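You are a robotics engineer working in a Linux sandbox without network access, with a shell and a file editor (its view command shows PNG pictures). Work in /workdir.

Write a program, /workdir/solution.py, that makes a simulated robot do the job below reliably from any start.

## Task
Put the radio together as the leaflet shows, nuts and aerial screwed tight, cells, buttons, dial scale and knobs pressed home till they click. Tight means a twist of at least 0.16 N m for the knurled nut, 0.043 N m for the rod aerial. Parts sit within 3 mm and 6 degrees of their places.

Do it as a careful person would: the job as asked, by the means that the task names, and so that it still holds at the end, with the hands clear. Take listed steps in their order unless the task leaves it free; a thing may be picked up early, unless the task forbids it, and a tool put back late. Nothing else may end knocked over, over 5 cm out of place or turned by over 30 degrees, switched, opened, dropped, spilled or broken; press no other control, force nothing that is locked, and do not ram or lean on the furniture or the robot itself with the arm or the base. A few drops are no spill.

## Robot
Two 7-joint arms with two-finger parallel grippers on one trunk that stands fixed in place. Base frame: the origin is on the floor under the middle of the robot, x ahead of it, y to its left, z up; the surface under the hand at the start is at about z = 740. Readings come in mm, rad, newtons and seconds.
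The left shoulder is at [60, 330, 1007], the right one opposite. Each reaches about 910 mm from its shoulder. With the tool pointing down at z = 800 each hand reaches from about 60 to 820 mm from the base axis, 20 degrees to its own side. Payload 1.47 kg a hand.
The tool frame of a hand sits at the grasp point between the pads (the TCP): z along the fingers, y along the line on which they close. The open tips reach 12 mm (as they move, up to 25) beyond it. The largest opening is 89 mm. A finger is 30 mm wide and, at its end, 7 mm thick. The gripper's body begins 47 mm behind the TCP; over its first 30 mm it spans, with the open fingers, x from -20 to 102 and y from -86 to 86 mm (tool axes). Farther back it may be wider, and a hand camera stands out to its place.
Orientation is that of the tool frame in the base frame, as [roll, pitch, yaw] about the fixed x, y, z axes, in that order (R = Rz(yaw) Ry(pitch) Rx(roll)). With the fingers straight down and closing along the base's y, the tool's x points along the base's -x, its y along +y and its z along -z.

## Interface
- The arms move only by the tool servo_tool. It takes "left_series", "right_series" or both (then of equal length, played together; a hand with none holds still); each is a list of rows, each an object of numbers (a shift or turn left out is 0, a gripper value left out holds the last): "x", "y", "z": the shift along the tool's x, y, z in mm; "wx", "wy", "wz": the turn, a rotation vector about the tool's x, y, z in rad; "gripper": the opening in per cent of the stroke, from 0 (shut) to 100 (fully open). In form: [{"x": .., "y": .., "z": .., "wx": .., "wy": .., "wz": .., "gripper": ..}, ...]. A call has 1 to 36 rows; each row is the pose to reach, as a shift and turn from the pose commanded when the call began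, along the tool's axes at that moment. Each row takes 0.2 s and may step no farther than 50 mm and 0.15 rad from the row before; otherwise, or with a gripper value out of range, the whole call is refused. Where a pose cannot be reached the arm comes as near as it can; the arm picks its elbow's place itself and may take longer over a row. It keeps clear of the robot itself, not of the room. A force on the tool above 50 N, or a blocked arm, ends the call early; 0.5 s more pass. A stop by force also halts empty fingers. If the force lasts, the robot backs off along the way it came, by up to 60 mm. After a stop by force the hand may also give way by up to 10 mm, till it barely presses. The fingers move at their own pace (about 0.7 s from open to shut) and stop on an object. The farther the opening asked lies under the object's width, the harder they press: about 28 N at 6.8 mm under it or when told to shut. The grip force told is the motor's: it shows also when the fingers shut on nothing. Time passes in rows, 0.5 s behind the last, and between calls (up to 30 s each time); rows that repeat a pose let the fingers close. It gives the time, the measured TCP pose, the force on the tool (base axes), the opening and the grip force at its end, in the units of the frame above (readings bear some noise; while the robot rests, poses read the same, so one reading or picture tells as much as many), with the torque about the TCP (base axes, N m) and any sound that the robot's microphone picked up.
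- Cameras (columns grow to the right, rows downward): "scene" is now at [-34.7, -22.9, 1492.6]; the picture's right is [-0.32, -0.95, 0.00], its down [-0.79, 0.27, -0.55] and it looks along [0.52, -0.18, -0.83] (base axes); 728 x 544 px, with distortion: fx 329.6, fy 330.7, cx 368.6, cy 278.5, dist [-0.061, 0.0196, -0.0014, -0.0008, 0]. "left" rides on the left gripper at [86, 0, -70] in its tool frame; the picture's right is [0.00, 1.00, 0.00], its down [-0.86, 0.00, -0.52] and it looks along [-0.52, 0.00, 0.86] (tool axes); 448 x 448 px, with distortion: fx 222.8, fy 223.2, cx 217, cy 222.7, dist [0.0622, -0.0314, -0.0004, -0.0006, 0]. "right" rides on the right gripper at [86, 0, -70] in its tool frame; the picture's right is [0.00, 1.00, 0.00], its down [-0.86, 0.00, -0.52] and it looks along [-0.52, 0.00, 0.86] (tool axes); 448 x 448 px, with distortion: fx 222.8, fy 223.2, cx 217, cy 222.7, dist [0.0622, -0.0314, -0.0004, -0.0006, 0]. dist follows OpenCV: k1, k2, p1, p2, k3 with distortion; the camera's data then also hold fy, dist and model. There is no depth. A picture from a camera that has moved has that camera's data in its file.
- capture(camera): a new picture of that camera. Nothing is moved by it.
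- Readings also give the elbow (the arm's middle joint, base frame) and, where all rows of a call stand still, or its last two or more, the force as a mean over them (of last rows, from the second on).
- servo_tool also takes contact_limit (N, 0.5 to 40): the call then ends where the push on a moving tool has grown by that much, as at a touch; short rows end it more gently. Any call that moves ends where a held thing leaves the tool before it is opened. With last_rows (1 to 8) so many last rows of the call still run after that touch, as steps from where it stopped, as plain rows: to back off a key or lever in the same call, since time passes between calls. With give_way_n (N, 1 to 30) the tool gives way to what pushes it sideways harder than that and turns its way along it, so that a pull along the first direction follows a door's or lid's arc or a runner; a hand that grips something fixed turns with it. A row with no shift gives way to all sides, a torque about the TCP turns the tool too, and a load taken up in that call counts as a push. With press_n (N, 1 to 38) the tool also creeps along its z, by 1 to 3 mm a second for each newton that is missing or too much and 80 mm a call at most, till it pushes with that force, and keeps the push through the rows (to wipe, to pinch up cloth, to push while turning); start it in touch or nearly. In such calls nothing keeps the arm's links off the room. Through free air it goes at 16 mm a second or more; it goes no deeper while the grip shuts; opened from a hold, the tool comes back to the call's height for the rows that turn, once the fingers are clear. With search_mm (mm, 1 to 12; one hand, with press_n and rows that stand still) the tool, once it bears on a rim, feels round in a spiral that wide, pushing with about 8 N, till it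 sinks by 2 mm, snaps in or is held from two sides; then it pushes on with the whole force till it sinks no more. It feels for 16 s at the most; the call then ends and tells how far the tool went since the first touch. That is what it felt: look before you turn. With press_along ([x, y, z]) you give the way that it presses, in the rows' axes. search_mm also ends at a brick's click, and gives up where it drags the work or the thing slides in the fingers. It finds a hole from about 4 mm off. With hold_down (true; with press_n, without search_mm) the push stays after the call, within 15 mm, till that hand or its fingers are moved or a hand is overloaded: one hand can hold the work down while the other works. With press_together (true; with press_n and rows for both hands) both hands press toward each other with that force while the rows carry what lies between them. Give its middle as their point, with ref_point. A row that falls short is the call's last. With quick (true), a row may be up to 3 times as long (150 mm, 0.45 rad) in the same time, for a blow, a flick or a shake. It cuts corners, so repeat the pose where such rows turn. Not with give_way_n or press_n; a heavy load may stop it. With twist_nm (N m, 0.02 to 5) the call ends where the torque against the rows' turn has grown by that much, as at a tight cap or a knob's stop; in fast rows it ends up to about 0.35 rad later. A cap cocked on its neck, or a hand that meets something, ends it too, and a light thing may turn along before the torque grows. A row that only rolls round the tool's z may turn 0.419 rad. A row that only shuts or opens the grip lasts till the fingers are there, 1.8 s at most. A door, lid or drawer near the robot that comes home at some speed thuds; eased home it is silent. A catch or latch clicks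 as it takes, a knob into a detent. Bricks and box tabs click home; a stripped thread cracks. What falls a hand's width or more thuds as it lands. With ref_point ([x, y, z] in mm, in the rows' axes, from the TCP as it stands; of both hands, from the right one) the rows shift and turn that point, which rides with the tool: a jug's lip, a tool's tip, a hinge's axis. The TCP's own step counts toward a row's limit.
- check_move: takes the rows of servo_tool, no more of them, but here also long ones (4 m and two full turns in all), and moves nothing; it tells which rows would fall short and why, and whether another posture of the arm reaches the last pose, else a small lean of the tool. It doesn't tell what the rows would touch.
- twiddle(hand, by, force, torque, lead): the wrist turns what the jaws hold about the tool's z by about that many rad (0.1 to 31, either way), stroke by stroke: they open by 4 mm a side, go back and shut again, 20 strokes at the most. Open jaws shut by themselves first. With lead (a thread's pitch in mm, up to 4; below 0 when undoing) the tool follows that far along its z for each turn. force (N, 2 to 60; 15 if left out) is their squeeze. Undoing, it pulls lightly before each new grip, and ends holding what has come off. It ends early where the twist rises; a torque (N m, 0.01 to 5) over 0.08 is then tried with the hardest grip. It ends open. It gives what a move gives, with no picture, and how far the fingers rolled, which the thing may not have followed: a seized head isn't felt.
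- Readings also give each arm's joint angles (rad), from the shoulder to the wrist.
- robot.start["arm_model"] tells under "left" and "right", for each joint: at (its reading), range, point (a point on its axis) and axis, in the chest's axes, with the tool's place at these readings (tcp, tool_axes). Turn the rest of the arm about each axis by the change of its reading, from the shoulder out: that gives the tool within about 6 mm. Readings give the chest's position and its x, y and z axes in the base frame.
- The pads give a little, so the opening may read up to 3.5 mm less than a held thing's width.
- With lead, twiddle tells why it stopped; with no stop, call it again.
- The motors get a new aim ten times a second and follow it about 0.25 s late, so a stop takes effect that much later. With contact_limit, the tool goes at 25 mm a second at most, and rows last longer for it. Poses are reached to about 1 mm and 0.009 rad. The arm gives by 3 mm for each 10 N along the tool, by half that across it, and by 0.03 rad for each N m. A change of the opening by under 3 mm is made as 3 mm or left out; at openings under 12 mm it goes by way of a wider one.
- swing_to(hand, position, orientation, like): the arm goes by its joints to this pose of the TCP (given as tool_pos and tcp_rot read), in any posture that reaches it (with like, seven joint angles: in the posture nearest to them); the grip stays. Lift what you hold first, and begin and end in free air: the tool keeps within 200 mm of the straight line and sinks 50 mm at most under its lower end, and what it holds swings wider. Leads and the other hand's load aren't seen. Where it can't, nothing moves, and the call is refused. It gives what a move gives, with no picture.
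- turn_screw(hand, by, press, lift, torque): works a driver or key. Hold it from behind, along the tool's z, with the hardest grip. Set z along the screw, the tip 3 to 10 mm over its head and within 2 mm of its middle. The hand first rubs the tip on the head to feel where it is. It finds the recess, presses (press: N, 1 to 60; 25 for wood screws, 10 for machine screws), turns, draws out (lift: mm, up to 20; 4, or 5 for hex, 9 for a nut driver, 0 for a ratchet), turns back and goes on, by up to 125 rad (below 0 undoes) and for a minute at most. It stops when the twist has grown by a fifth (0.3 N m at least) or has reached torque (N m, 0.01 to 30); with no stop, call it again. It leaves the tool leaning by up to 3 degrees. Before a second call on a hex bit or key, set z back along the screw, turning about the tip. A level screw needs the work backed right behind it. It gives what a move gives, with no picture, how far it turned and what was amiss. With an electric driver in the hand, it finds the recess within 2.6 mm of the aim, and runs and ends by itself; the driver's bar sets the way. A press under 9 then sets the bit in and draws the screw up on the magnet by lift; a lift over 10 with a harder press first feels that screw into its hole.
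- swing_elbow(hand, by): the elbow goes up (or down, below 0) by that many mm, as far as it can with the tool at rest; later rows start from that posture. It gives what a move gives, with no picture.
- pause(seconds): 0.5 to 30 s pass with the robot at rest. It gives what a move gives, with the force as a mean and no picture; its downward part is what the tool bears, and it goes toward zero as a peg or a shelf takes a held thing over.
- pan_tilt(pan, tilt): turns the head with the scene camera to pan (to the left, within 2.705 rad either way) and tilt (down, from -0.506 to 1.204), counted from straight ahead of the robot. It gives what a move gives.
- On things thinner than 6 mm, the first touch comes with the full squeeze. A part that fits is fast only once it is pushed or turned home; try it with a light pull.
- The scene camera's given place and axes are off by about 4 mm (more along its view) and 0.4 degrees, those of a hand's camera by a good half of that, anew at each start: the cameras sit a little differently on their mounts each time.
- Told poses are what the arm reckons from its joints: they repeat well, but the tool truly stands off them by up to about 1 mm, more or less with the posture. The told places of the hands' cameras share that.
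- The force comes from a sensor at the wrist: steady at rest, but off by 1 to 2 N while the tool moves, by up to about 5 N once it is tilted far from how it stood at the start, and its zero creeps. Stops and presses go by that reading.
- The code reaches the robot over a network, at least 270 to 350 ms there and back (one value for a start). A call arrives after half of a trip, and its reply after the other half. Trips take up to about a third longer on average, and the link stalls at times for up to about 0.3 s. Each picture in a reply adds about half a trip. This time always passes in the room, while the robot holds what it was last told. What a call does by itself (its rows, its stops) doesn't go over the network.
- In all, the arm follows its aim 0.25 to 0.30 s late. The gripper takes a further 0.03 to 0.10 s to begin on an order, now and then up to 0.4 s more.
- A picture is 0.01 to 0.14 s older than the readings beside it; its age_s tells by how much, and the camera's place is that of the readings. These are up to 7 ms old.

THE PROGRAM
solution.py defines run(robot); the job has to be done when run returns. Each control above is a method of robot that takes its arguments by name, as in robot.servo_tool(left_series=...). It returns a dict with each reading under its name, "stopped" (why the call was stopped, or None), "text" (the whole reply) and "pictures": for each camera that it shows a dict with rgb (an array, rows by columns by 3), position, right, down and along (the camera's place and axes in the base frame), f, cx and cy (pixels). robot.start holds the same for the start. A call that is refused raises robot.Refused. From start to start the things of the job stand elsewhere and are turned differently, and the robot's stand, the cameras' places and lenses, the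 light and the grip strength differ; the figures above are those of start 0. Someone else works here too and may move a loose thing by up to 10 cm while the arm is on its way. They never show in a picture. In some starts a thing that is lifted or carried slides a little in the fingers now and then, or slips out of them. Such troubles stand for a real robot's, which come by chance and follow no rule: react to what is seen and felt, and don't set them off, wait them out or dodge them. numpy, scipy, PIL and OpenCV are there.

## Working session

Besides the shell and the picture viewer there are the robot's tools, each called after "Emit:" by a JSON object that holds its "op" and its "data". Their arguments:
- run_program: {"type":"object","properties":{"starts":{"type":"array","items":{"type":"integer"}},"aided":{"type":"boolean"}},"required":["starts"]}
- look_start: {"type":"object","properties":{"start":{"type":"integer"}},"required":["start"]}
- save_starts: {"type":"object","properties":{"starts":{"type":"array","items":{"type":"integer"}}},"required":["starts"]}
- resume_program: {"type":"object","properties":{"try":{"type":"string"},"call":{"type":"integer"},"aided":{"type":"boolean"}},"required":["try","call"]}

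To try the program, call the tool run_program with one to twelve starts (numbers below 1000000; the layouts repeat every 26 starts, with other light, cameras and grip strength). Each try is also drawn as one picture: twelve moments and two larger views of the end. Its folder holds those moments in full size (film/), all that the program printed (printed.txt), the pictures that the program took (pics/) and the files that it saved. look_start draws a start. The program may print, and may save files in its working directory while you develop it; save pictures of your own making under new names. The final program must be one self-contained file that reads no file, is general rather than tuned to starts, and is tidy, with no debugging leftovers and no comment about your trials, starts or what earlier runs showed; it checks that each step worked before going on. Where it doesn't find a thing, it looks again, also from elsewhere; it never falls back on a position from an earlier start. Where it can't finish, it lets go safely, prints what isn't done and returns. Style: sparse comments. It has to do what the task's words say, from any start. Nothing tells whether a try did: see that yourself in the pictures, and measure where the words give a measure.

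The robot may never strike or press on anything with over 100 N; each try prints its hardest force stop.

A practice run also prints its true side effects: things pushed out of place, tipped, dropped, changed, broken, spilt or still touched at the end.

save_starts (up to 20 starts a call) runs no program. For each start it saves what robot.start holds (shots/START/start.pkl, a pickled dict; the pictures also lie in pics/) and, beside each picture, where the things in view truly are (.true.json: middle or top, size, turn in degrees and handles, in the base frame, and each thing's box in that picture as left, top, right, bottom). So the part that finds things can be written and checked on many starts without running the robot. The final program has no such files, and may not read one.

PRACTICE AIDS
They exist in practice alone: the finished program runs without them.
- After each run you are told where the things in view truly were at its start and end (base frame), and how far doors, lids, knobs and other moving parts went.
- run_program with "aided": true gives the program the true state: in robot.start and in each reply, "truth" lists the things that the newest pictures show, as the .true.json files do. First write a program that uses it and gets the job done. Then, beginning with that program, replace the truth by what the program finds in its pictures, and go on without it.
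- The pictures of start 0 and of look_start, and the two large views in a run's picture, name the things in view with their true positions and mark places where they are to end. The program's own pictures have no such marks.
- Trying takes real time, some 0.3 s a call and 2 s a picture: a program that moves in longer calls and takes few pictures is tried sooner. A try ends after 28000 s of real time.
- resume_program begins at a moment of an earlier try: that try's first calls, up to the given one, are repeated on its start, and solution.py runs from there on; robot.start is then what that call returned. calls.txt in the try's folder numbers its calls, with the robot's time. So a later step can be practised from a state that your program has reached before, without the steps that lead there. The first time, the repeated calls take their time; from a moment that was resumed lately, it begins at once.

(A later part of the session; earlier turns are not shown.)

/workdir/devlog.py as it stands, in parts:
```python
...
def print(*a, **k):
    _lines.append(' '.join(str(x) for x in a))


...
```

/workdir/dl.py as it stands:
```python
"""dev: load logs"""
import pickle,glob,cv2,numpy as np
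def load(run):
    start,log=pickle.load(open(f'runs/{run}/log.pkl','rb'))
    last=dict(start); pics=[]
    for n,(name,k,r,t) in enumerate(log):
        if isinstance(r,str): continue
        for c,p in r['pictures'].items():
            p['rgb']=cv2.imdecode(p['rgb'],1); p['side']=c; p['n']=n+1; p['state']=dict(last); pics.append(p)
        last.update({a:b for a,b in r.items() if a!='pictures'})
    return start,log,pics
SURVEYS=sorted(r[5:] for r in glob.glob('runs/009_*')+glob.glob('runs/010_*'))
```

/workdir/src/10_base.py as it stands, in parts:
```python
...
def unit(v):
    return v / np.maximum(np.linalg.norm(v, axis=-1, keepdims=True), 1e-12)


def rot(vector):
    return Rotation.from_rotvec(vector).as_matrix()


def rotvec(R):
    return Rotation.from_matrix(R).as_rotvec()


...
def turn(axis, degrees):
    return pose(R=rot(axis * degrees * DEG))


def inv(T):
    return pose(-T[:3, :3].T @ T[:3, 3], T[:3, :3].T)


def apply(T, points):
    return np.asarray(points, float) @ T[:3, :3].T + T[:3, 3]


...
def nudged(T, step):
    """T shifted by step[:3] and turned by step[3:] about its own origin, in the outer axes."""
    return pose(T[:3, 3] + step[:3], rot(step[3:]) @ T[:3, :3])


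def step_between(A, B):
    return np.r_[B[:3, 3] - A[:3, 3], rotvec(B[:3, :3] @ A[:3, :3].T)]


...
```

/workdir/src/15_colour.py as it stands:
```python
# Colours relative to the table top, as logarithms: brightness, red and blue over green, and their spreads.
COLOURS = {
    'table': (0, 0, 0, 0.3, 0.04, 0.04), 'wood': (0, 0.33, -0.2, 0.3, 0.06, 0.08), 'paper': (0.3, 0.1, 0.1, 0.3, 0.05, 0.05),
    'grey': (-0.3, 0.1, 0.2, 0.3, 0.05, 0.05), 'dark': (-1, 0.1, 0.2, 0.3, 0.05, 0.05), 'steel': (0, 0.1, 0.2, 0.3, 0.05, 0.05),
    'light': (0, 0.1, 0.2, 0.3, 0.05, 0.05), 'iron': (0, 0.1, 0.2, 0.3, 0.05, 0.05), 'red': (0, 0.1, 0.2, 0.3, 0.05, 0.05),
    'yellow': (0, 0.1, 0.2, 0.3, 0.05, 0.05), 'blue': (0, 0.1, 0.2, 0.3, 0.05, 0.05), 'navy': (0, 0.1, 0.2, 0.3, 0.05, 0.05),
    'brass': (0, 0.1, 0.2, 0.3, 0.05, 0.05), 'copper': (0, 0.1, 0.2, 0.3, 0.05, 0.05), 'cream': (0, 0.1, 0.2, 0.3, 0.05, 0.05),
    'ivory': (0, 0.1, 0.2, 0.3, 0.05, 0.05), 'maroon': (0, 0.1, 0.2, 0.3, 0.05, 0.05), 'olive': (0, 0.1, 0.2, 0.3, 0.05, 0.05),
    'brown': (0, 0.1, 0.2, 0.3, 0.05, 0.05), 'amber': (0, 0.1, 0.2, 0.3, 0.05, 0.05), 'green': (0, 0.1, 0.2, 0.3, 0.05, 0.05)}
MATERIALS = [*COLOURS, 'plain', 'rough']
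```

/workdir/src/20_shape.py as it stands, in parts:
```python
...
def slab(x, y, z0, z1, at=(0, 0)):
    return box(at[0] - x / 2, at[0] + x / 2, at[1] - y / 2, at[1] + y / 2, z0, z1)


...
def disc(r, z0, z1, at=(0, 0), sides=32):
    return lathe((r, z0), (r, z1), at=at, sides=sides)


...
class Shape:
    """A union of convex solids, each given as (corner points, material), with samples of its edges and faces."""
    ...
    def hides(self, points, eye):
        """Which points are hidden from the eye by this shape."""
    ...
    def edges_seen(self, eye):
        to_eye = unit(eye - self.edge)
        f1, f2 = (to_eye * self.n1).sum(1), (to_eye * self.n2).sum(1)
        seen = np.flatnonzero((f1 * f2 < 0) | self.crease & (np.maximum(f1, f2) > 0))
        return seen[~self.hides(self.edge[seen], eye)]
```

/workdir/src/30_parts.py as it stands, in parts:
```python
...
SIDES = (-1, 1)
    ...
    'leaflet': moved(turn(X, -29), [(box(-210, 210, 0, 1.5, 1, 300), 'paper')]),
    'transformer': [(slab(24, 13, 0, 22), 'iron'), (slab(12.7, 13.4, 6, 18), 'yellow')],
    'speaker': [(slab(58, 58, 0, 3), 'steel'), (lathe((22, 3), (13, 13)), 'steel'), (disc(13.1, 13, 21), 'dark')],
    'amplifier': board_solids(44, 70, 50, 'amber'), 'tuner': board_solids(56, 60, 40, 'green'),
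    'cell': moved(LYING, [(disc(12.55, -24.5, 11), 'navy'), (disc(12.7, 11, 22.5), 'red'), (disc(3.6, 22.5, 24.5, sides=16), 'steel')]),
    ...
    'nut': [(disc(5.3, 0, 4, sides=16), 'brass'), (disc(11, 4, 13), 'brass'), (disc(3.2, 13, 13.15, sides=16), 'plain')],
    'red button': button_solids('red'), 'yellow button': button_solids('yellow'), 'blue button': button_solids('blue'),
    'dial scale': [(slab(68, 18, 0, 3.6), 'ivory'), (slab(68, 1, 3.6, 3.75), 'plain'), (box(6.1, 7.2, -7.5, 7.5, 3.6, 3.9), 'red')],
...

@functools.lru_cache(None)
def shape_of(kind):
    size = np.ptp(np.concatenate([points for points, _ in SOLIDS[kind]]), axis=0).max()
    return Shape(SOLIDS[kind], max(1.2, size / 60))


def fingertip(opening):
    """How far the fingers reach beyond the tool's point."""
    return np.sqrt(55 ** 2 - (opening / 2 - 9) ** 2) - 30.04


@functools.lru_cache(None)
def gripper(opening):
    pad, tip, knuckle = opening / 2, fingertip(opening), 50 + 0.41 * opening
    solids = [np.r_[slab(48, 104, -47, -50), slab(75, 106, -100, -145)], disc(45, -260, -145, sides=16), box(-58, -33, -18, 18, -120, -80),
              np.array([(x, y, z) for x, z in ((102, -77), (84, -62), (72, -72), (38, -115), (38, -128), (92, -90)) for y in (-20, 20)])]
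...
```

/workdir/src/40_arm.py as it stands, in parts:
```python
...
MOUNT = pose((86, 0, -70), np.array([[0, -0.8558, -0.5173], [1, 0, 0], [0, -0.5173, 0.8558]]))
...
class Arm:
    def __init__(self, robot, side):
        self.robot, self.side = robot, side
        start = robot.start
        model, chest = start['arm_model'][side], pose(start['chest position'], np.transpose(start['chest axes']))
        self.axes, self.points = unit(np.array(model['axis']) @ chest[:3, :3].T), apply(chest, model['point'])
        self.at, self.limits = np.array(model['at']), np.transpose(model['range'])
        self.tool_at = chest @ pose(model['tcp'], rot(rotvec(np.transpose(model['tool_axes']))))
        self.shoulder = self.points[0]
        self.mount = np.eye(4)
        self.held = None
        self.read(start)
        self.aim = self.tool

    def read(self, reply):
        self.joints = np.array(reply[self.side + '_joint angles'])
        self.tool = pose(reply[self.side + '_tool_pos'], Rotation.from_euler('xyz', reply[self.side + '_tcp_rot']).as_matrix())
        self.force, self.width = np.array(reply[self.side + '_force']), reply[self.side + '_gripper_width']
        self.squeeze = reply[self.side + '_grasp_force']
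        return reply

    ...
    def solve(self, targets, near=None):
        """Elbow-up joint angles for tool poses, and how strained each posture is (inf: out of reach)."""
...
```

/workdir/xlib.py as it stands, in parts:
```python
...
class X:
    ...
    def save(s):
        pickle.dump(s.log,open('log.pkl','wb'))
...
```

View /workdir/tmp/a.png

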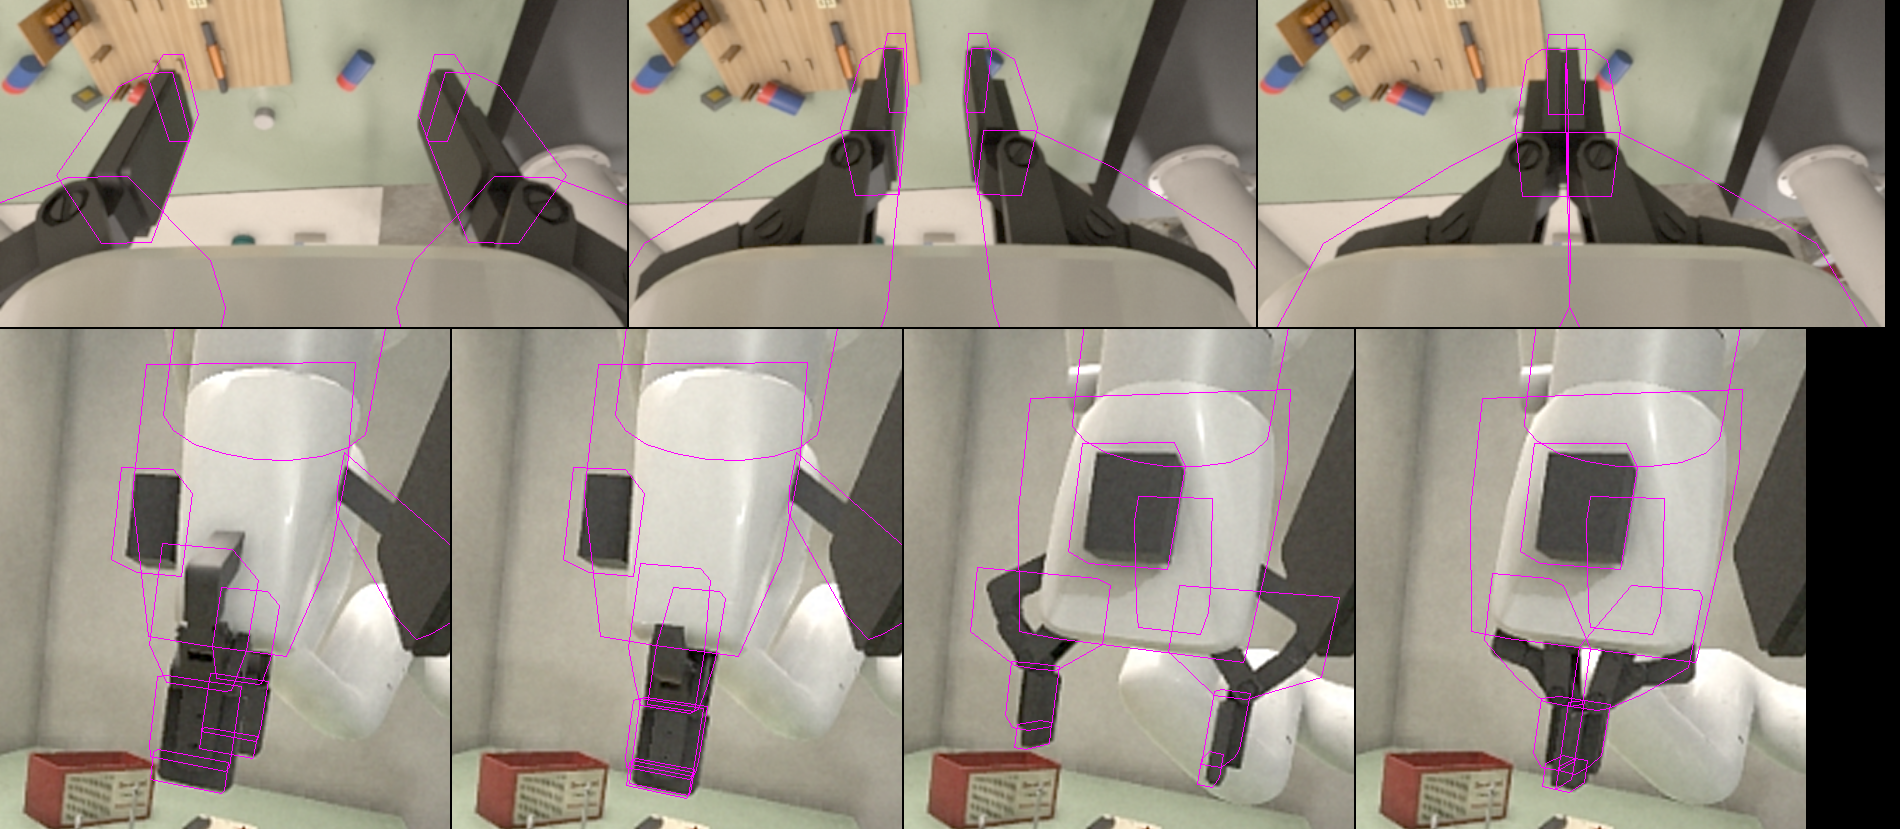

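```bash
cd /workdir && cat > src/50_vision.py <<'E'
# ---------------------------------------------------------------- seeing

RANDOM = np.random.default_rng(0)


class Thing:
    def __init__(self, kind, T=None):
        self.kind, self.shape, self.pose = kind, shape_of(kind), T
        self.mounted = False

    @property
    def middle(self):
        return apply(self.pose, self.shape.middle)


def likelihood(colours, material):
    """Density of log colours under a material, which shade darkens and highlights wash out."""
    mean, spread = np.array(COLOURS[material][:3], np.float32), np.array(COLOURS[material][3:], np.float32)
    hue = mean[1:] - NEUTRAL
    along = unit(hue) if np.linalg.norm(hue) > 0.1 else np.array([1, 0])
    axes = np.array([[1, 0, 0], [0, *along], [0, -along[1], along[0]]]).T / spread
    distance = np.square((colours - mean) @ axes.astype(np.float32)) @ np.ones(3, np.float32)
    return (1 + distance / 8) ** -5.5 / (15 * spread.prod())


class View:
    """A hand camera's picture, with its edges, its colours and the pixels that are spoken for."""

    def __init__(self, arm, picture):
        self.arm, self.rgb, self.opening = arm, picture['rgb'], round(max(arm.width, 0))
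        self.told = pose(picture['position'], rot(rotvec(np.transpose([picture[k] for k in ('right', 'down', 'along')]))))
        self.tool = self.told @ inv(MOUNT)
        self.focal, self.centre = np.float32([picture['f'], picture['fy']]), np.float32([picture['cx'], picture['cy']])
        self.lens = [float(k) for k in picture['dist'][:4]]
        smooth = cv2.GaussianBlur(self.rgb.astype(np.float32), (0, 0), 0.6)
        root = np.sqrt(smooth / 255 + 0.02)
        self.gx, self.gy = cv2.Scharr(root, -1, 1, 0) / 32, cv2.Scharr(root, -1, 0, 1) / 32
        self.fingers = np.zeros(self.rgb.shape[:2], np.uint8)
        self.fingers[384:] = 1
        self.draw(self.fingers, gripper(self.opening).solids[4:], self.tool)
        self.fingers = cv2.dilate(self.fingers, np.ones((7, 7)))
        self.taken, self.maps = self.fingers.copy(), {}
        self.colours = np.log(smooth + 8) @ np.float32([[0.4, 1, 0], [0.45, -1, -1], [0.15, 0, 1]])
        self.colours -= self.table_colour()
        self.background = {m: likelihood(self.colours, m) for m in ('table', 'wood')}

    @property
    def pose(self):
        return self.told @ self.arm.mount

    def table_colour(self):
        """The table's colour here: the cast is the camera's own, the exposure changes from picture to picture."""
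        colours = self.colours[:256:4, ::4].reshape(-1, 3)
        if self.arm.cast is None:
            self.arm.cast = np.median(colours[colours[:, 1] + 0.5 * colours[:, 2] < -0.04], axis=0)
        green = colours[(np.abs(colours - self.arm.cast) < (0.6, 0.05, 0.05)).all(1)]
        return np.float32([np.percentile(green[:, 0], 60) if len(green) > 200 else self.arm.cast[0], *self.arm.cast[1:]])

    def pixels(self, local):
        x, y = (local[..., k] / np.maximum(local[..., 2], 5) for k in (0, 1))
        k1, k2, p1, p2 = self.lens
        r2 = np.minimum(x * x + y * y, 2.2)
        scale = 1 + r2 * (k1 + k2 * r2) + 2 * (p1 * y + p2 * x)
        return np.stack([x * scale + p2 * r2, y * scale + p1 * r2], -1) * self.focal + self.centre

    def project(self, points):
        return self.pixels(apply(inv(self.pose), points))

    def rays(self, pixels):
        flat = (pixels - self.centre) / self.focal
        for _ in range(3):
            flat = flat + (pixels - self.pixels(np.c_[flat, np.ones(len(flat))] * 100)) / self.focal
        return np.c_[flat, np.ones(len(flat))] @ self.pose[:3, :3].T

    def draw(self, image, solids, T):
        to_camera = inv(self.pose) @ T
        for points, _ in solids:
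            local = apply(to_camera, points)
            if local[:, 2].max() > 20:
                cv2.fillConvexPoly(image, cv2.convexHull(np.round(self.pixels(local)).astype(np.int32)), 1)

    def cover(self, things):
        """Leaves the pixels of known things out of later searches."""
        mask = np.zeros_like(self.taken)
        for thing in things:
            if self.shows(thing.middle, thing.shape.radius):
                self.draw(mask, thing.shape.solids[thing.kind == 'tray':], thing.pose)
        self.taken |= cv2.dilate(mask, np.ones((3, 3)))

    def shows(self, point, radius=0):
        x, y, z = apply(inv(self.pose), point)
        return max(abs(x), abs(y)) < z + 1.4 * radius

    def evidence(self, material):
        """For each pixel, how much more it looks like the material than like what things lie on."""
        if material not in self.maps:
            behind = sum(density for m, density in self.background.items() if m != material)
            ratio = np.log((likelihood(self.colours, material) + 0.03) / (0.3 * behind + 0.12))
            self.maps[material] = np.clip(ratio, -2, 2).astype(np.float32)
        return self.maps[material]

    def lookup(self, image, pixels):
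        """Values at pixels, and which of those are free; 0 elsewhere."""
        size = np.array(self.taken.shape[::-1])
        index = np.clip(pixels + 0.5, 0, size - 1).astype(np.int32)
        column, row = index[..., 0], index[..., 1]
        free = (column > 0) & (row > 0) & (column < size[0] - 1) & (self.taken[row, column] == 0)
        return image[row, column] * free, free

    def score(self, shape, poses, samples):
        """Colour evidence summed over what a shape would cover in each pose, and the pixels that it would cover."""
        to_camera = (inv(self.pose) @ poses).astype(np.float32)
        R, p = to_camera[:, :3, :3].transpose(0, 2, 1), to_camera[:, None, :3, 3]
        local, normal = shape.face[:samples].astype(np.float32) @ R + p, shape.normal[:samples].astype(np.float32) @ R
        area = np.maximum(-np.einsum('ijk,ijk->ij', local, normal), 0) / np.maximum(local[..., 2], 20) ** 3
        area *= self.focal.prod() * shape.area / area.shape[1]
        pixels, total, seen = self.pixels(local), 0, 0
        for k in np.unique(shape.material[:samples]):
            if MATERIALS[k] in COLOURS:
                chosen = shape.material[:samples] == k
                values, free = self.lookup(self.evidence(MATERIALS[k]), pixels[:, chosen])
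                total, seen = total + (values * area[:, chosen]).sum(1), seen + (free * area[:, chosen]).sum(1)
        return np.array([total, seen])

    def visible_edges(self, shape, T, others):
        """Indices of the edge samples that nothing hides."""
        eye = self.pose[:3, 3]
        index = shape.edges_seen(apply(inv(T), eye))
        pixels = self.project(apply(T, shape.edge[index]))
        index = index[(pixels > 3).all(1) & (pixels < (self.rgb.shape[1] - 4, 384)).all(1)]
        sight = apply(T, shape.middle) - eye
        for other, U in [(gripper(self.opening), self.tool)] + [(thing.shape, thing.pose) for thing in others]:
            offset = apply(U, other.middle) - eye
            aside = offset - sight * np.clip(offset @ sight / (sight @ sight), 0, 1)
            if len(index) and np.linalg.norm(aside) < other.radius + shape.radius:
                index = index[~other.hides(apply(inv(U) @ T, shape.edge[index]), apply(inv(U), eye))]
        return index

    def match(self, camera, points, along, window):
        """Normals of projected edge samples, how far along them the picture's edges lie, their strength and length."""
        local = apply(inv(camera), points)
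        at = self.pixels(local)
        tangent = (self.pixels(local + 0.01 * along @ camera[:3, :3]) - at) * 100
        normal, steps = unit(tangent)[:, ::-1] * (1, -1), np.arange(-window - 0.5, window + 0.6, 0.5)
        line = (at[:, None] + steps[:, None] * normal[:, None]).astype(np.float32)
        gx, gy = (cv2.remap(g, line, None, cv2.INTER_CUBIC) for g in (self.gx, self.gy))
        nx, ny = normal.T[:, :, None, None].astype(np.float32)
        across, lengthwise = np.linalg.norm(gx * nx + gy * ny, axis=2), np.linalg.norm(gx * ny - gy * nx, axis=2)
        inner = across[:, 1:-1]
        peaks = (inner >= across[:, :-2]) & (inner > across[:, 2:]) & (inner > 1.5 * lengthwise[:, 1:-1])
        merit = peaks * np.sqrt(inner) * np.exp(-1.1 * (steps[1:-1] / window) ** 2)
        best = merit.argmax(1) + 1
        a, b, c = (across[np.arange(len(best)), best + k] for k in (-1, 0, 1))
        offset = steps[best] + 0.25 * (a - c) / np.minimum(a - 2 * b + c, -1e-9)
        pull = np.c_[normal * self.focal, -(normal * (at - self.centre)).sum(1)] / local[:, 2:] @ camera[:3, :3].T
        return pull, offset, (merit.max(1) > 0) * b * b / (b * b + 0.018 ** 2), np.minimum(np.linalg.norm(tangent, axis=1), 4)


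def fit(things, views, others=(), windows=(3, 2, 1.5, 1.2), freedom=(5, 5, 5, 0.3, 0.3, 0.3), calibrate=False, sway=0.3):
    """Moves the things so that their edges lie on the pictures' edges, and returns the share of each one's that does.

    The cameras may sway a little from their told places; with calibrate, their common mount is corrected too."""
    arm, first = views[0].arm, 6 * len(things) + 6
    spread = np.r_[np.tile(freedom, len(things)), np.repeat((4, 0.006) if calibrate else (1e-4, 1e-7), 3),
                   np.tile(np.repeat((sway, sway / 300), 3), len(views))]
    total, edges = np.zeros(len(spread)), {}
    for count, window in enumerate(windows):
        H, g, rows = np.diag(spread ** -2.0), -total / spread ** 2, []
        for (t, thing), (v, view) in itertools.product(enumerate(things), enumerate(views)):
            shape, T = thing.shape, thing.pose
            if count % 2 == 0:
                hiding = [other for other in (*things, *others) if other is not thing]
                edges[t, v] = view.visible_edges(shape, T, hiding) if view.shows(thing.middle, shape.radius) else []
            index = edges[t, v]
            if len(index):
                camera, points = nudged(view.pose, total[first + 6 * v:][:6]), apply(T, shape.edge[index])
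                pull, offset, strength, length = view.match(camera, points, shape.along[index] @ T[:3, :3].T * shape.edge_length[index, None], window)
                swing, R = np.cross(points - camera[:3, 3], pull), camera[:3, :3]
                J = np.c_[pull, np.cross(points - thing.middle, pull), -pull @ R, -swing @ R, -pull, -swing]
                rows.append((t, np.r_[6 * t:6 * t + 6, first - 6:first, first + 6 * v:first + 6 * v + 6], J, offset, strength * length, length))
        step = np.zeros(len(spread))
        for _ in range(4):
            A, b = H.copy(), g.copy()
            for _, columns, J, offset, weight, _ in rows:
                weighted = J.T * (weight / (1 + ((offset - J @ step[columns]) / (0.3 * window)) ** 2))
                A[np.ix_(columns, columns)] += weighted @ J
                b[columns] += weighted @ offset
            step = np.linalg.solve(A, b)
        total += step
        for t, thing in enumerate(things):
            thing.pose = nudged(thing.pose @ pose(thing.shape.middle), step[6 * t:6 * t + 6]) @ pose(-thing.shape.middle)
        arm.mount = arm.mount @ nudged(np.eye(4), step[first - 6:first])
    found, whole = np.zeros(len(things)), np.full(len(things), 10.0)
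    for t, columns, J, offset, weight, length in rows:
        found[t] += weight @ np.exp(-0.5 * ((offset - J @ step[columns]) / 0.6) ** 2)
        whole[t] += length.sum()
    return found / whole


E
python3 - <<'E'
s=open('src/40_arm.py').read()
s=s.replace("        self.mount = np.eye(4)\n        self.held = None\n","        self.mount, self.cast, self.held = np.eye(4), None, None\n")
open('src/40_arm.py','w').write(s)
s=open('src/15_colour.py').read()
s=s.replace("MATERIALS =","NEUTRAL = np.array([0.11, 0.12])\nMATERIALS =")
open('src/15_colour.py','w').write(s)
E
cat > dz.py <<'E'
"""dev: load the sources and logs"""
import time,json,sys,glob,pickle
for _f in sorted(glob.glob('src/*.py')): exec(compile(open(_f).read(),_f,'exec'))
import dl
from PIL import Image
np.set_printoptions(precision=2,suppress=True,linewidth=200)
class FakeRobot:
    class Refused(Exception): pass
    def __init__(s,start): s.start=start
def views_of(run,sel=None):
    start,log,pics=dl.load(run); r=FakeRobot(start); arms={s:Arm(r,s) for s in ('left','right')}; vs=[]
    for p in pics[:sel]:
        if p['side']=='scene': continue
        a=arms[p['side']]; a.width=p['state'][p['side']+'_gripper_width']; v=View(a,p); v.n=p['n']; vs.append(v)
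    return arms,vs
NAMES={'radio chassis':'chassis','transformer':'transformer','square speaker':'speaker','amplifier board':'amplifier','tuner board':'tuner','ferrite rod':'rod','radio cabinet':'cabinet','control panel':'panel','carrying handle':'handle','radio cell':'cell','knurled nut':'nut','red band button':'red button','yellow band button':'yellow button','blue band button':'blue button'}
def truth(s):
    out=[]
    for c in ('scene','right','left'):
        for t in json.load(open(f'shots/{s%26}/pics/000_{c}.true.json'))['things']:
            k=(NAMES.get(t['name'],t['name']),tuple(t['centre']),t['yaw'],t['tilt'])
            if k not in out: out.append(k)
    return out
def truth_things(s,flat=True):
    out=[]
    for kind,c,yaw,tilt in truth(s):
        if flat and abs(tilt-(90 if kind=='speaker' else 0))>3.5: continue
        th=Thing(kind); R=turn(Z,yaw); th.pose=pose(c)@R@pose(-th.shape.middle); out.append(th)
    return out
def overlay(v,things,s=3,gain=1.2,pad=8,others=(),whole=False,rotate=False):
    u=[v.project(apply(t.pose,t.shape.edge[v.visible_edges(t.shape,t.pose,[o for o in (*things,*others) if o is not t])])) for t in things]
    u=np.concatenate(u) if u else np.zeros((0,2))
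    if whole or not len(u): a,b=np.array([0,0]),np.array([448,400])
    else: a=np.maximum(u.min(0).astype(int)-pad,0); b=np.minimum(u.max(0).astype(int)+pad,448)
    if s>20: s=s/max(b-a)
    im=cv2.resize(v.rgb[a[1]:b[1],a[0]:b[0]],None,fx=s,fy=s,interpolation=cv2.INTER_CUBIC); im=np.clip(im*gain,0,255).astype(np.uint8)
    for q in ((u-a+.5)*s-.5): cv2.circle(im,tuple(np.round(q*16).astype(int).tolist()),int(min(12,4+3*s)),(0,255,255),-1,cv2.LINE_AA,4)
    return im[::-1,::-1] if rotate else im
def sheet(ims,out='tmp/a.png',width=1800):
    x=y=h=0;W=np.zeros((6000,width,3),np.uint8)
    for im in ims:
        im=im[:,:width]
        if x+im.shape[1]>width: x=0;y+=h+2;h=0
        W[y:y+im.shape[0],x:x+im.shape[1]]=im; x+=im.shape[1]+2;h=max(h,im.shape[0])
    Image.fromarray(W[:y+h]).save(out)
def label(im,text):
    im=np.ascontiguousarray(im); cv2.putText(im,str(text),(2,12),0,.42,(255,0,255),1,cv2.LINE_AA); return im
E
cat > t4.py <<'E'
from dz import *
import collections
S=collections.defaultdict(list)
for run in dl.SURVEYS:
    s=int(run.split('start')[1]); t=time.time(); arms,vs=views_of(run); t1=time.time()-t
    th=truth_things(s); amp=[x for x in th if x.kind=='amplifier'][0]
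    tray=Thing('tray',pose((*amp.middle[:2],740),amp.pose[:3,:3])@pose((12,-84,0)))
    big=[x for x in th if x.kind in ('chassis','cabinet','panel','handle')]+[tray]
    t=time.time()
    q=fit(big,vs[:6],th,(5,4,3,2,1.5,1.2),(3,3,.3,.002,.002,.03),True); t2=time.time()-t
    q2=fit([x for x in th if x.middle[1]>-350]+[tray],vs[6:],th,(5,4,3,2,1.5,1.2),(.4,.4,.3,.002,.002,.01),True)
    print(run,round(t1,2),round(t2,2),q,*[step_between(np.eye(4),a.mount)*[1,1,1,1e3,1e3,1e3] for a in arms.values()])
    th.append(tray)
    for x in th:
        fit([x],vs,th,(2,1.5,1.2),(2,2,.5,.01,.01,.03))
        for v in vs:
            if not v.shows(x.middle): continue
            sh=x.shape; eye=apply(inv(x.pose),v.pose[:3,3]); n=min(len(sh.face),1500)
            f=(unit(eye-sh.face[:n])*sh.normal[:n]).sum(1); i=np.flatnonzero(f>RANDOM.random(n)*.9+.1); i=i[~sh.hides(sh.face[i],eye)]
            for o in th:
                if o is not x and len(i) and np.linalg.norm(o.middle-x.middle)<300: i=i[~o.shape.hides(apply(inv(o.pose)@x.pose,sh.face[i]),apply(inv(o.pose),v.pose[:3,3]))]
            if not len(i): continue
            u=v.project(apply(x.pose,sh.face[i])); m=np.zeros((448,448),np.uint8); v.draw(m,sh.solids,x.pose); m=cv2.erode(m,np.ones((3,3)))
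            ok,_=v.lookup(m,u); ok=ok>0; u=(u[ok]+.5).astype(int)
            for k in np.unique(sh.material[i[ok]]): S[MATERIALS[k]].append(v.colours[u[:,1],u[:,0]][sh.material[i[ok]]==k])
    for v in vs:
        v.cover(th); m=np.zeros((448,448),np.uint8); v.draw(m,tray.shape.solids,tray.pose); v.taken|=m
        P=np.c_[RANDOM.uniform(220,760,500),RANDOM.uniform(-800,330,500),np.full(500,740)]; u=v.project(P); _,ok=v.lookup(m,u); u=(u[ok]+.5).astype(int)
        S['table'].append(v.colours[u[:,1],u[:,0]])
S={k:np.concatenate(v) for k,v in S.items()}
pickle.dump(S,open('tmp/colours.pkl','wb'))
E
python3 t4.py
```

```text
009_start1 0.41 0.62 [0. 0. 0. 0. 0.] [0. 0. 0. 0. 0. 0.] [0. 0. 0. 0. 0. 0.]
009_start17 0.16 0.38 [0. 0. 0. 0. 0.] [0. 0. 0. 0. 0. 0.] [0. 0. 0. 0. 0. 0.]
009_start19 0.14 0.36 [0. 0. 0. 0. 0.] [0. 0. 0. 0. 0. 0.] [0. 0. 0. 0. 0. 0.]
009_start7 0.2 0.49 [0. 0. 0. 0. 0.] [0. 0. 0. 0. 0. 0.] [0. 0. 0. 0. 0. 0.]
010_start0 0.33 0.71 [0. 0. 0. 0. 0.] [0. 0. 0. 0. 0. 0.] [0. 0. 0. 0. 0. 0.]
010_start10 0.22 0.62 [0. 0. 0. 0. 0.] [0. 0. 0. 0. 0. 0.] [0. 0. 0. 0. 0. 0.]
010_start16 0.25 0.66 [0. 0. 0. 0. 0.] [0. 0. 0. 0. 0. 0.] [0. 0. 0. 0. 0. 0.]
010_start18 0.14 0.42 [0. 0. 0. 0. 0.] [0. 0. 0. 0. 0. 0.] [0. 0. 0. 0. 0. 0.]
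010_start21 0.18 0.53 [0. 0. 0. 0. 0.] [0. 0. 0. 0. 0. 0.] [0. 0. 0. 0. 0. 0.]
010_start25 0.13 0.33 [0. 0. 0. 0. 0.] [0. 0. 0. 0. 0. 0.] [0. 0. 0. 0. 0. 0.]
010_start6 0.12 0.4 [0. 0. 0. 0. 0.] [0. 0. 0. 0. 0. 0.] [0. 0. 0. 0. 0. 0.]
010_start9 0.13 0.37 [0. 0. 0. 0. 0.] [0. 0. 0. 0. 0. 0.] [0. 0. 0. 0. 0. 0.]
```

```bash
cd /workdir && python3 - <<'E'
s=open('src/30_parts.py').read()
i=s.index('@functools.lru_cache(None)\ndef gripper')
s=s[:i]+'''@functools.lru_cache(None)
def fingers(opening):
    pad, tip, knuckle = opening / 2, fingertip(opening), 50 + 0.41 * opening
    profiles = ((15.2, ((pad, tip), (pad + 7, tip), (pad + 7, tip - 12), (pad, tip - 12))),
                (15.6, ((pad, tip - 11), (pad + 12, tip - 11), (pad + 14, tip - 44), (pad, tip - 44))),
                (12, ((pad, tip - 42), (pad + 14, tip - 42), (pad + 26, tip - 52), (knuckle, -47), (knuckle, -77), (20, -77), (min(pad, 20), -47))))
    return Shape([(np.array([(x, s * y, z) for y, z in profile for x in (-half, half)]), 'rough') for s in SIDES for half, profile in profiles], 3.0)


WRIST = Shape([(solid, 'rough') for solid in (
    np.r_[slab(48, 104, -47, -50), slab(75, 106, -100, -145)], disc(45, -260, -145, sides=16), box(-58, -33, -18, 18, -120, -80),
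    np.array([(x, y, z) for x, z in ((102, -77), (84, -62), (72, -72), (38, -115), (38, -128), (92, -90)) for y in (-20, 20)]))], 7.0)


'''
open('src/30_parts.py','w').write(s)
s=open('src/50_vision.py').read()
s=s.replace("gripper(self.opening).solids[4:]","fingers(self.opening).solids").replace("gripper(self.opening)","fingers(self.opening)")
open('src/50_vision.py','w').write(s)
E
python3 t4.py; cat > t5.py <<'E'
from dz import *
S=pickle.load(open('tmp/colours.pkl','rb')); ims=[]
for k,c in S.items():
    if not len(c) or k not in COLOURS: continue
    m=np.median(c,0); hue=m[1:]-NEUTRAL; al=unit(hue) if np.linalg.norm(hue)>.1 else np.array([1,0]); A=np.array([[1,0,0],[0,*al],[0,-al[1],al[0]]])
    d=(c-m)@A.T; print(k,len(c),m,'sd',(np.percentile(d,84,0)-np.percentile(d,16,0))/2,'l5,95',np.percentile(c[:,0],(3,97)))
    im=np.zeros((200,350,3),np.uint8)
    h=np.histogram2d(c[:,2],c[:,1],(200,200),((-2.2,1.6),(-1.2,2.2)))[0]; g=np.histogram2d(c[:,0],(c[:,1:]-NEUTRAL)@al,(200,150),((-2.5,1),(-.4,2.4)))[0]
    im[:]=np.clip(np.log1p(np.c_[h,g]*2e4/len(c))*70,0,255)[::-1,:,None]; im[:,200]=(0,0,255); im[200-116,:200,1]|=80; im[:,70,1]|=80; im[57,200:,1]|=80;im[:,221,1]|=80
    ims.append(label(im,k))
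sheet(ims)
E
python3 t5.py
```

```text
009_start1 0.17 0.66 [0.49 0.59 0.69 0.6  0.64] [ 3.07 -0.6  -2.07 -4.92 -6.57 -1.45] [-2.85 -0.37  4.16 -0.6   1.97 -0.88]
009_start17 0.17 0.72 [0.49 0.75 0.72 0.67 0.52] [ 1.7  -1.09 -0.6  -3.89  3.29  0.56] [-0.79  0.97 -3.61  1.72 -0.56  2.23]
009_start19 0.14 0.65 [0.63 0.71 0.8  0.68 0.73] [ 1.5  -1.4   3.15  0.11 -5.51  1.3 ] [ 1.25  0.1   1.72  0.72 -1.66 -1.94]
009_start7 0.13 0.66 [0.61 0.76 0.79 0.68 0.72] [ 0.89  1.19 -0.8   2.6  -1.87 -3.04] [ 2.17 -0.46  1.31 -2.35  0.33  0.23]
010_start0 0.13 0.82 [0.4  0.4  0.74 0.63 0.56] [ 2.35 -1.63  0.75 -2.9  -3.31 -1.59] [-1.42 -3.07 -5.05  6.77  0.43  3.  ]
010_start10 0.13 0.74 [0.58 0.7  0.67 0.66 0.69] [ 3.09 -0.17  0.13 -0.65 -6.84 -1.39] [-0.73 -0.33  2.6   4.    1.93  0.93]
010_start16 0.13 0.71 [0.51 0.53 0.73 0.65 0.72] [-0.9  -1.02 -1.37  1.47 -3.69  3.23] [-0.56  0.66  3.39  2.12  5.24  0.9 ]
010_start18 0.13 0.72 [0.54 0.67 0.69 0.61 0.67] [ 1.51 -1.19 -0.66 -1.5   2.54  3.08] [ 1.49 -0.39  4.17  8.29 -1.8   0.62]
010_start21 0.13 0.97 [0.6  0.68 0.8  0.68 0.72] [-0.49  0.84  1.12 -6.38  0.18 -1.03] [ 1.76 -0.2   3.17 -3.54  3.6   2.56]
010_start25 0.13 0.82 [0.63 0.68 0.82 0.67 0.73] [ 1.95 -2.38 -2.83 -5.99 -2.19 -1.93] [-1.18  0.53  3.5  -2.78  3.83 -2.93]
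010_start6 0.13 0.79 [0.62 0.76 0.78 0.67 0.75] [ 2.51  0.64 -3.02 -0.96 -9.58 -3.27] [ 1.63 -0.78  0.75 -4.16 -1.84 -2.69]
010_start9 0.13 0.82 [0.55 0.71 0.74 0.67 0.71] [-1.09 -0.45  0.11  3.35  5.02 -1.08] [ 1.    1.07 -0.43 -0.94  1.23  0.83]
grey 16656 [-0.24  0.1   0.15] sd [0.27 0.01 0.01] l5,95 [-1.  0.]
steel 16994 [-0.12  0.1   0.12] sd [0.37 0.02 0.04] l5,95 [-0.85  0.54]
iron 10776 [-0.58  0.09  0.11] sd [0.35 0.05 0.1 ] l5,95 [-1.15 -0.04]
yellow 7111 [ 0.02  0.26 -0.81] sd [0.41 0.27 0.03] l5,95 [-0.85  0.23]
dark 11543 [-0.89  0.11  0.13] sd [0.2  0.04 0.06] l5,95 [-1.42 -0.4 ]
amber 1899 [-0.61  0.45 -0.31] sd [0.31 0.18 0.08] l5,95 [-1.19 -0.07]
green 1788 [-0.88 -0.04 -0.31] sd [0.34 0.14 0.2 ] l5,95 [-1.47 -0.24]
maroon 3525 [-1.1   0.69 -0.02] sd [0.32 0.19 0.07] l5,95 [-1.63 -0.23]
red 16064 [-0.47  1.05  0.04] sd [0.28 0.25 0.08] l5,95 [-1.12  0.04]
blue 732 [-0.43 -0.22  0.58] sd [0.26 0.2  0.05] l5,95 [-1.1   0.16]
cream 15462 [0.27 0.15 0.02] sd [0.14 0.01 0.01] l5,95 [-0.19  0.45]
brown 3926 [-0.43  0.42 -0.07] sd [0.1  0.06 0.04] l5,95 [-0.95 -0.26]
navy 29810 [-0.76 -0.16  0.67] sd [0.25 0.17 0.07] l5,95 [-1.25 -0.19]
brass 18127 [-0.48  0.29 -0.63] sd [0.36 0.13 0.05] l5,95 [-0.94  0.42]
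wood 25981 [-0.04  0.3  -0.16] sd [0.09 0.02 0.02] l5,95 [-0.36  0.14]
table 15461 [-0.04 -0.   -0.  ] sd [0.13 0.02 0.01] l5,95 [-0.45  0.18]
copper 6762 [-0.6   0.64 -0.49] sd [0.35 0.2  0.05] l5,95 [-1.08  0.09]
olive 215 [-0.34  0.09 -0.04] sd [0.17 0.02 0.04] l5,95 [-0.72 -0.13]
```

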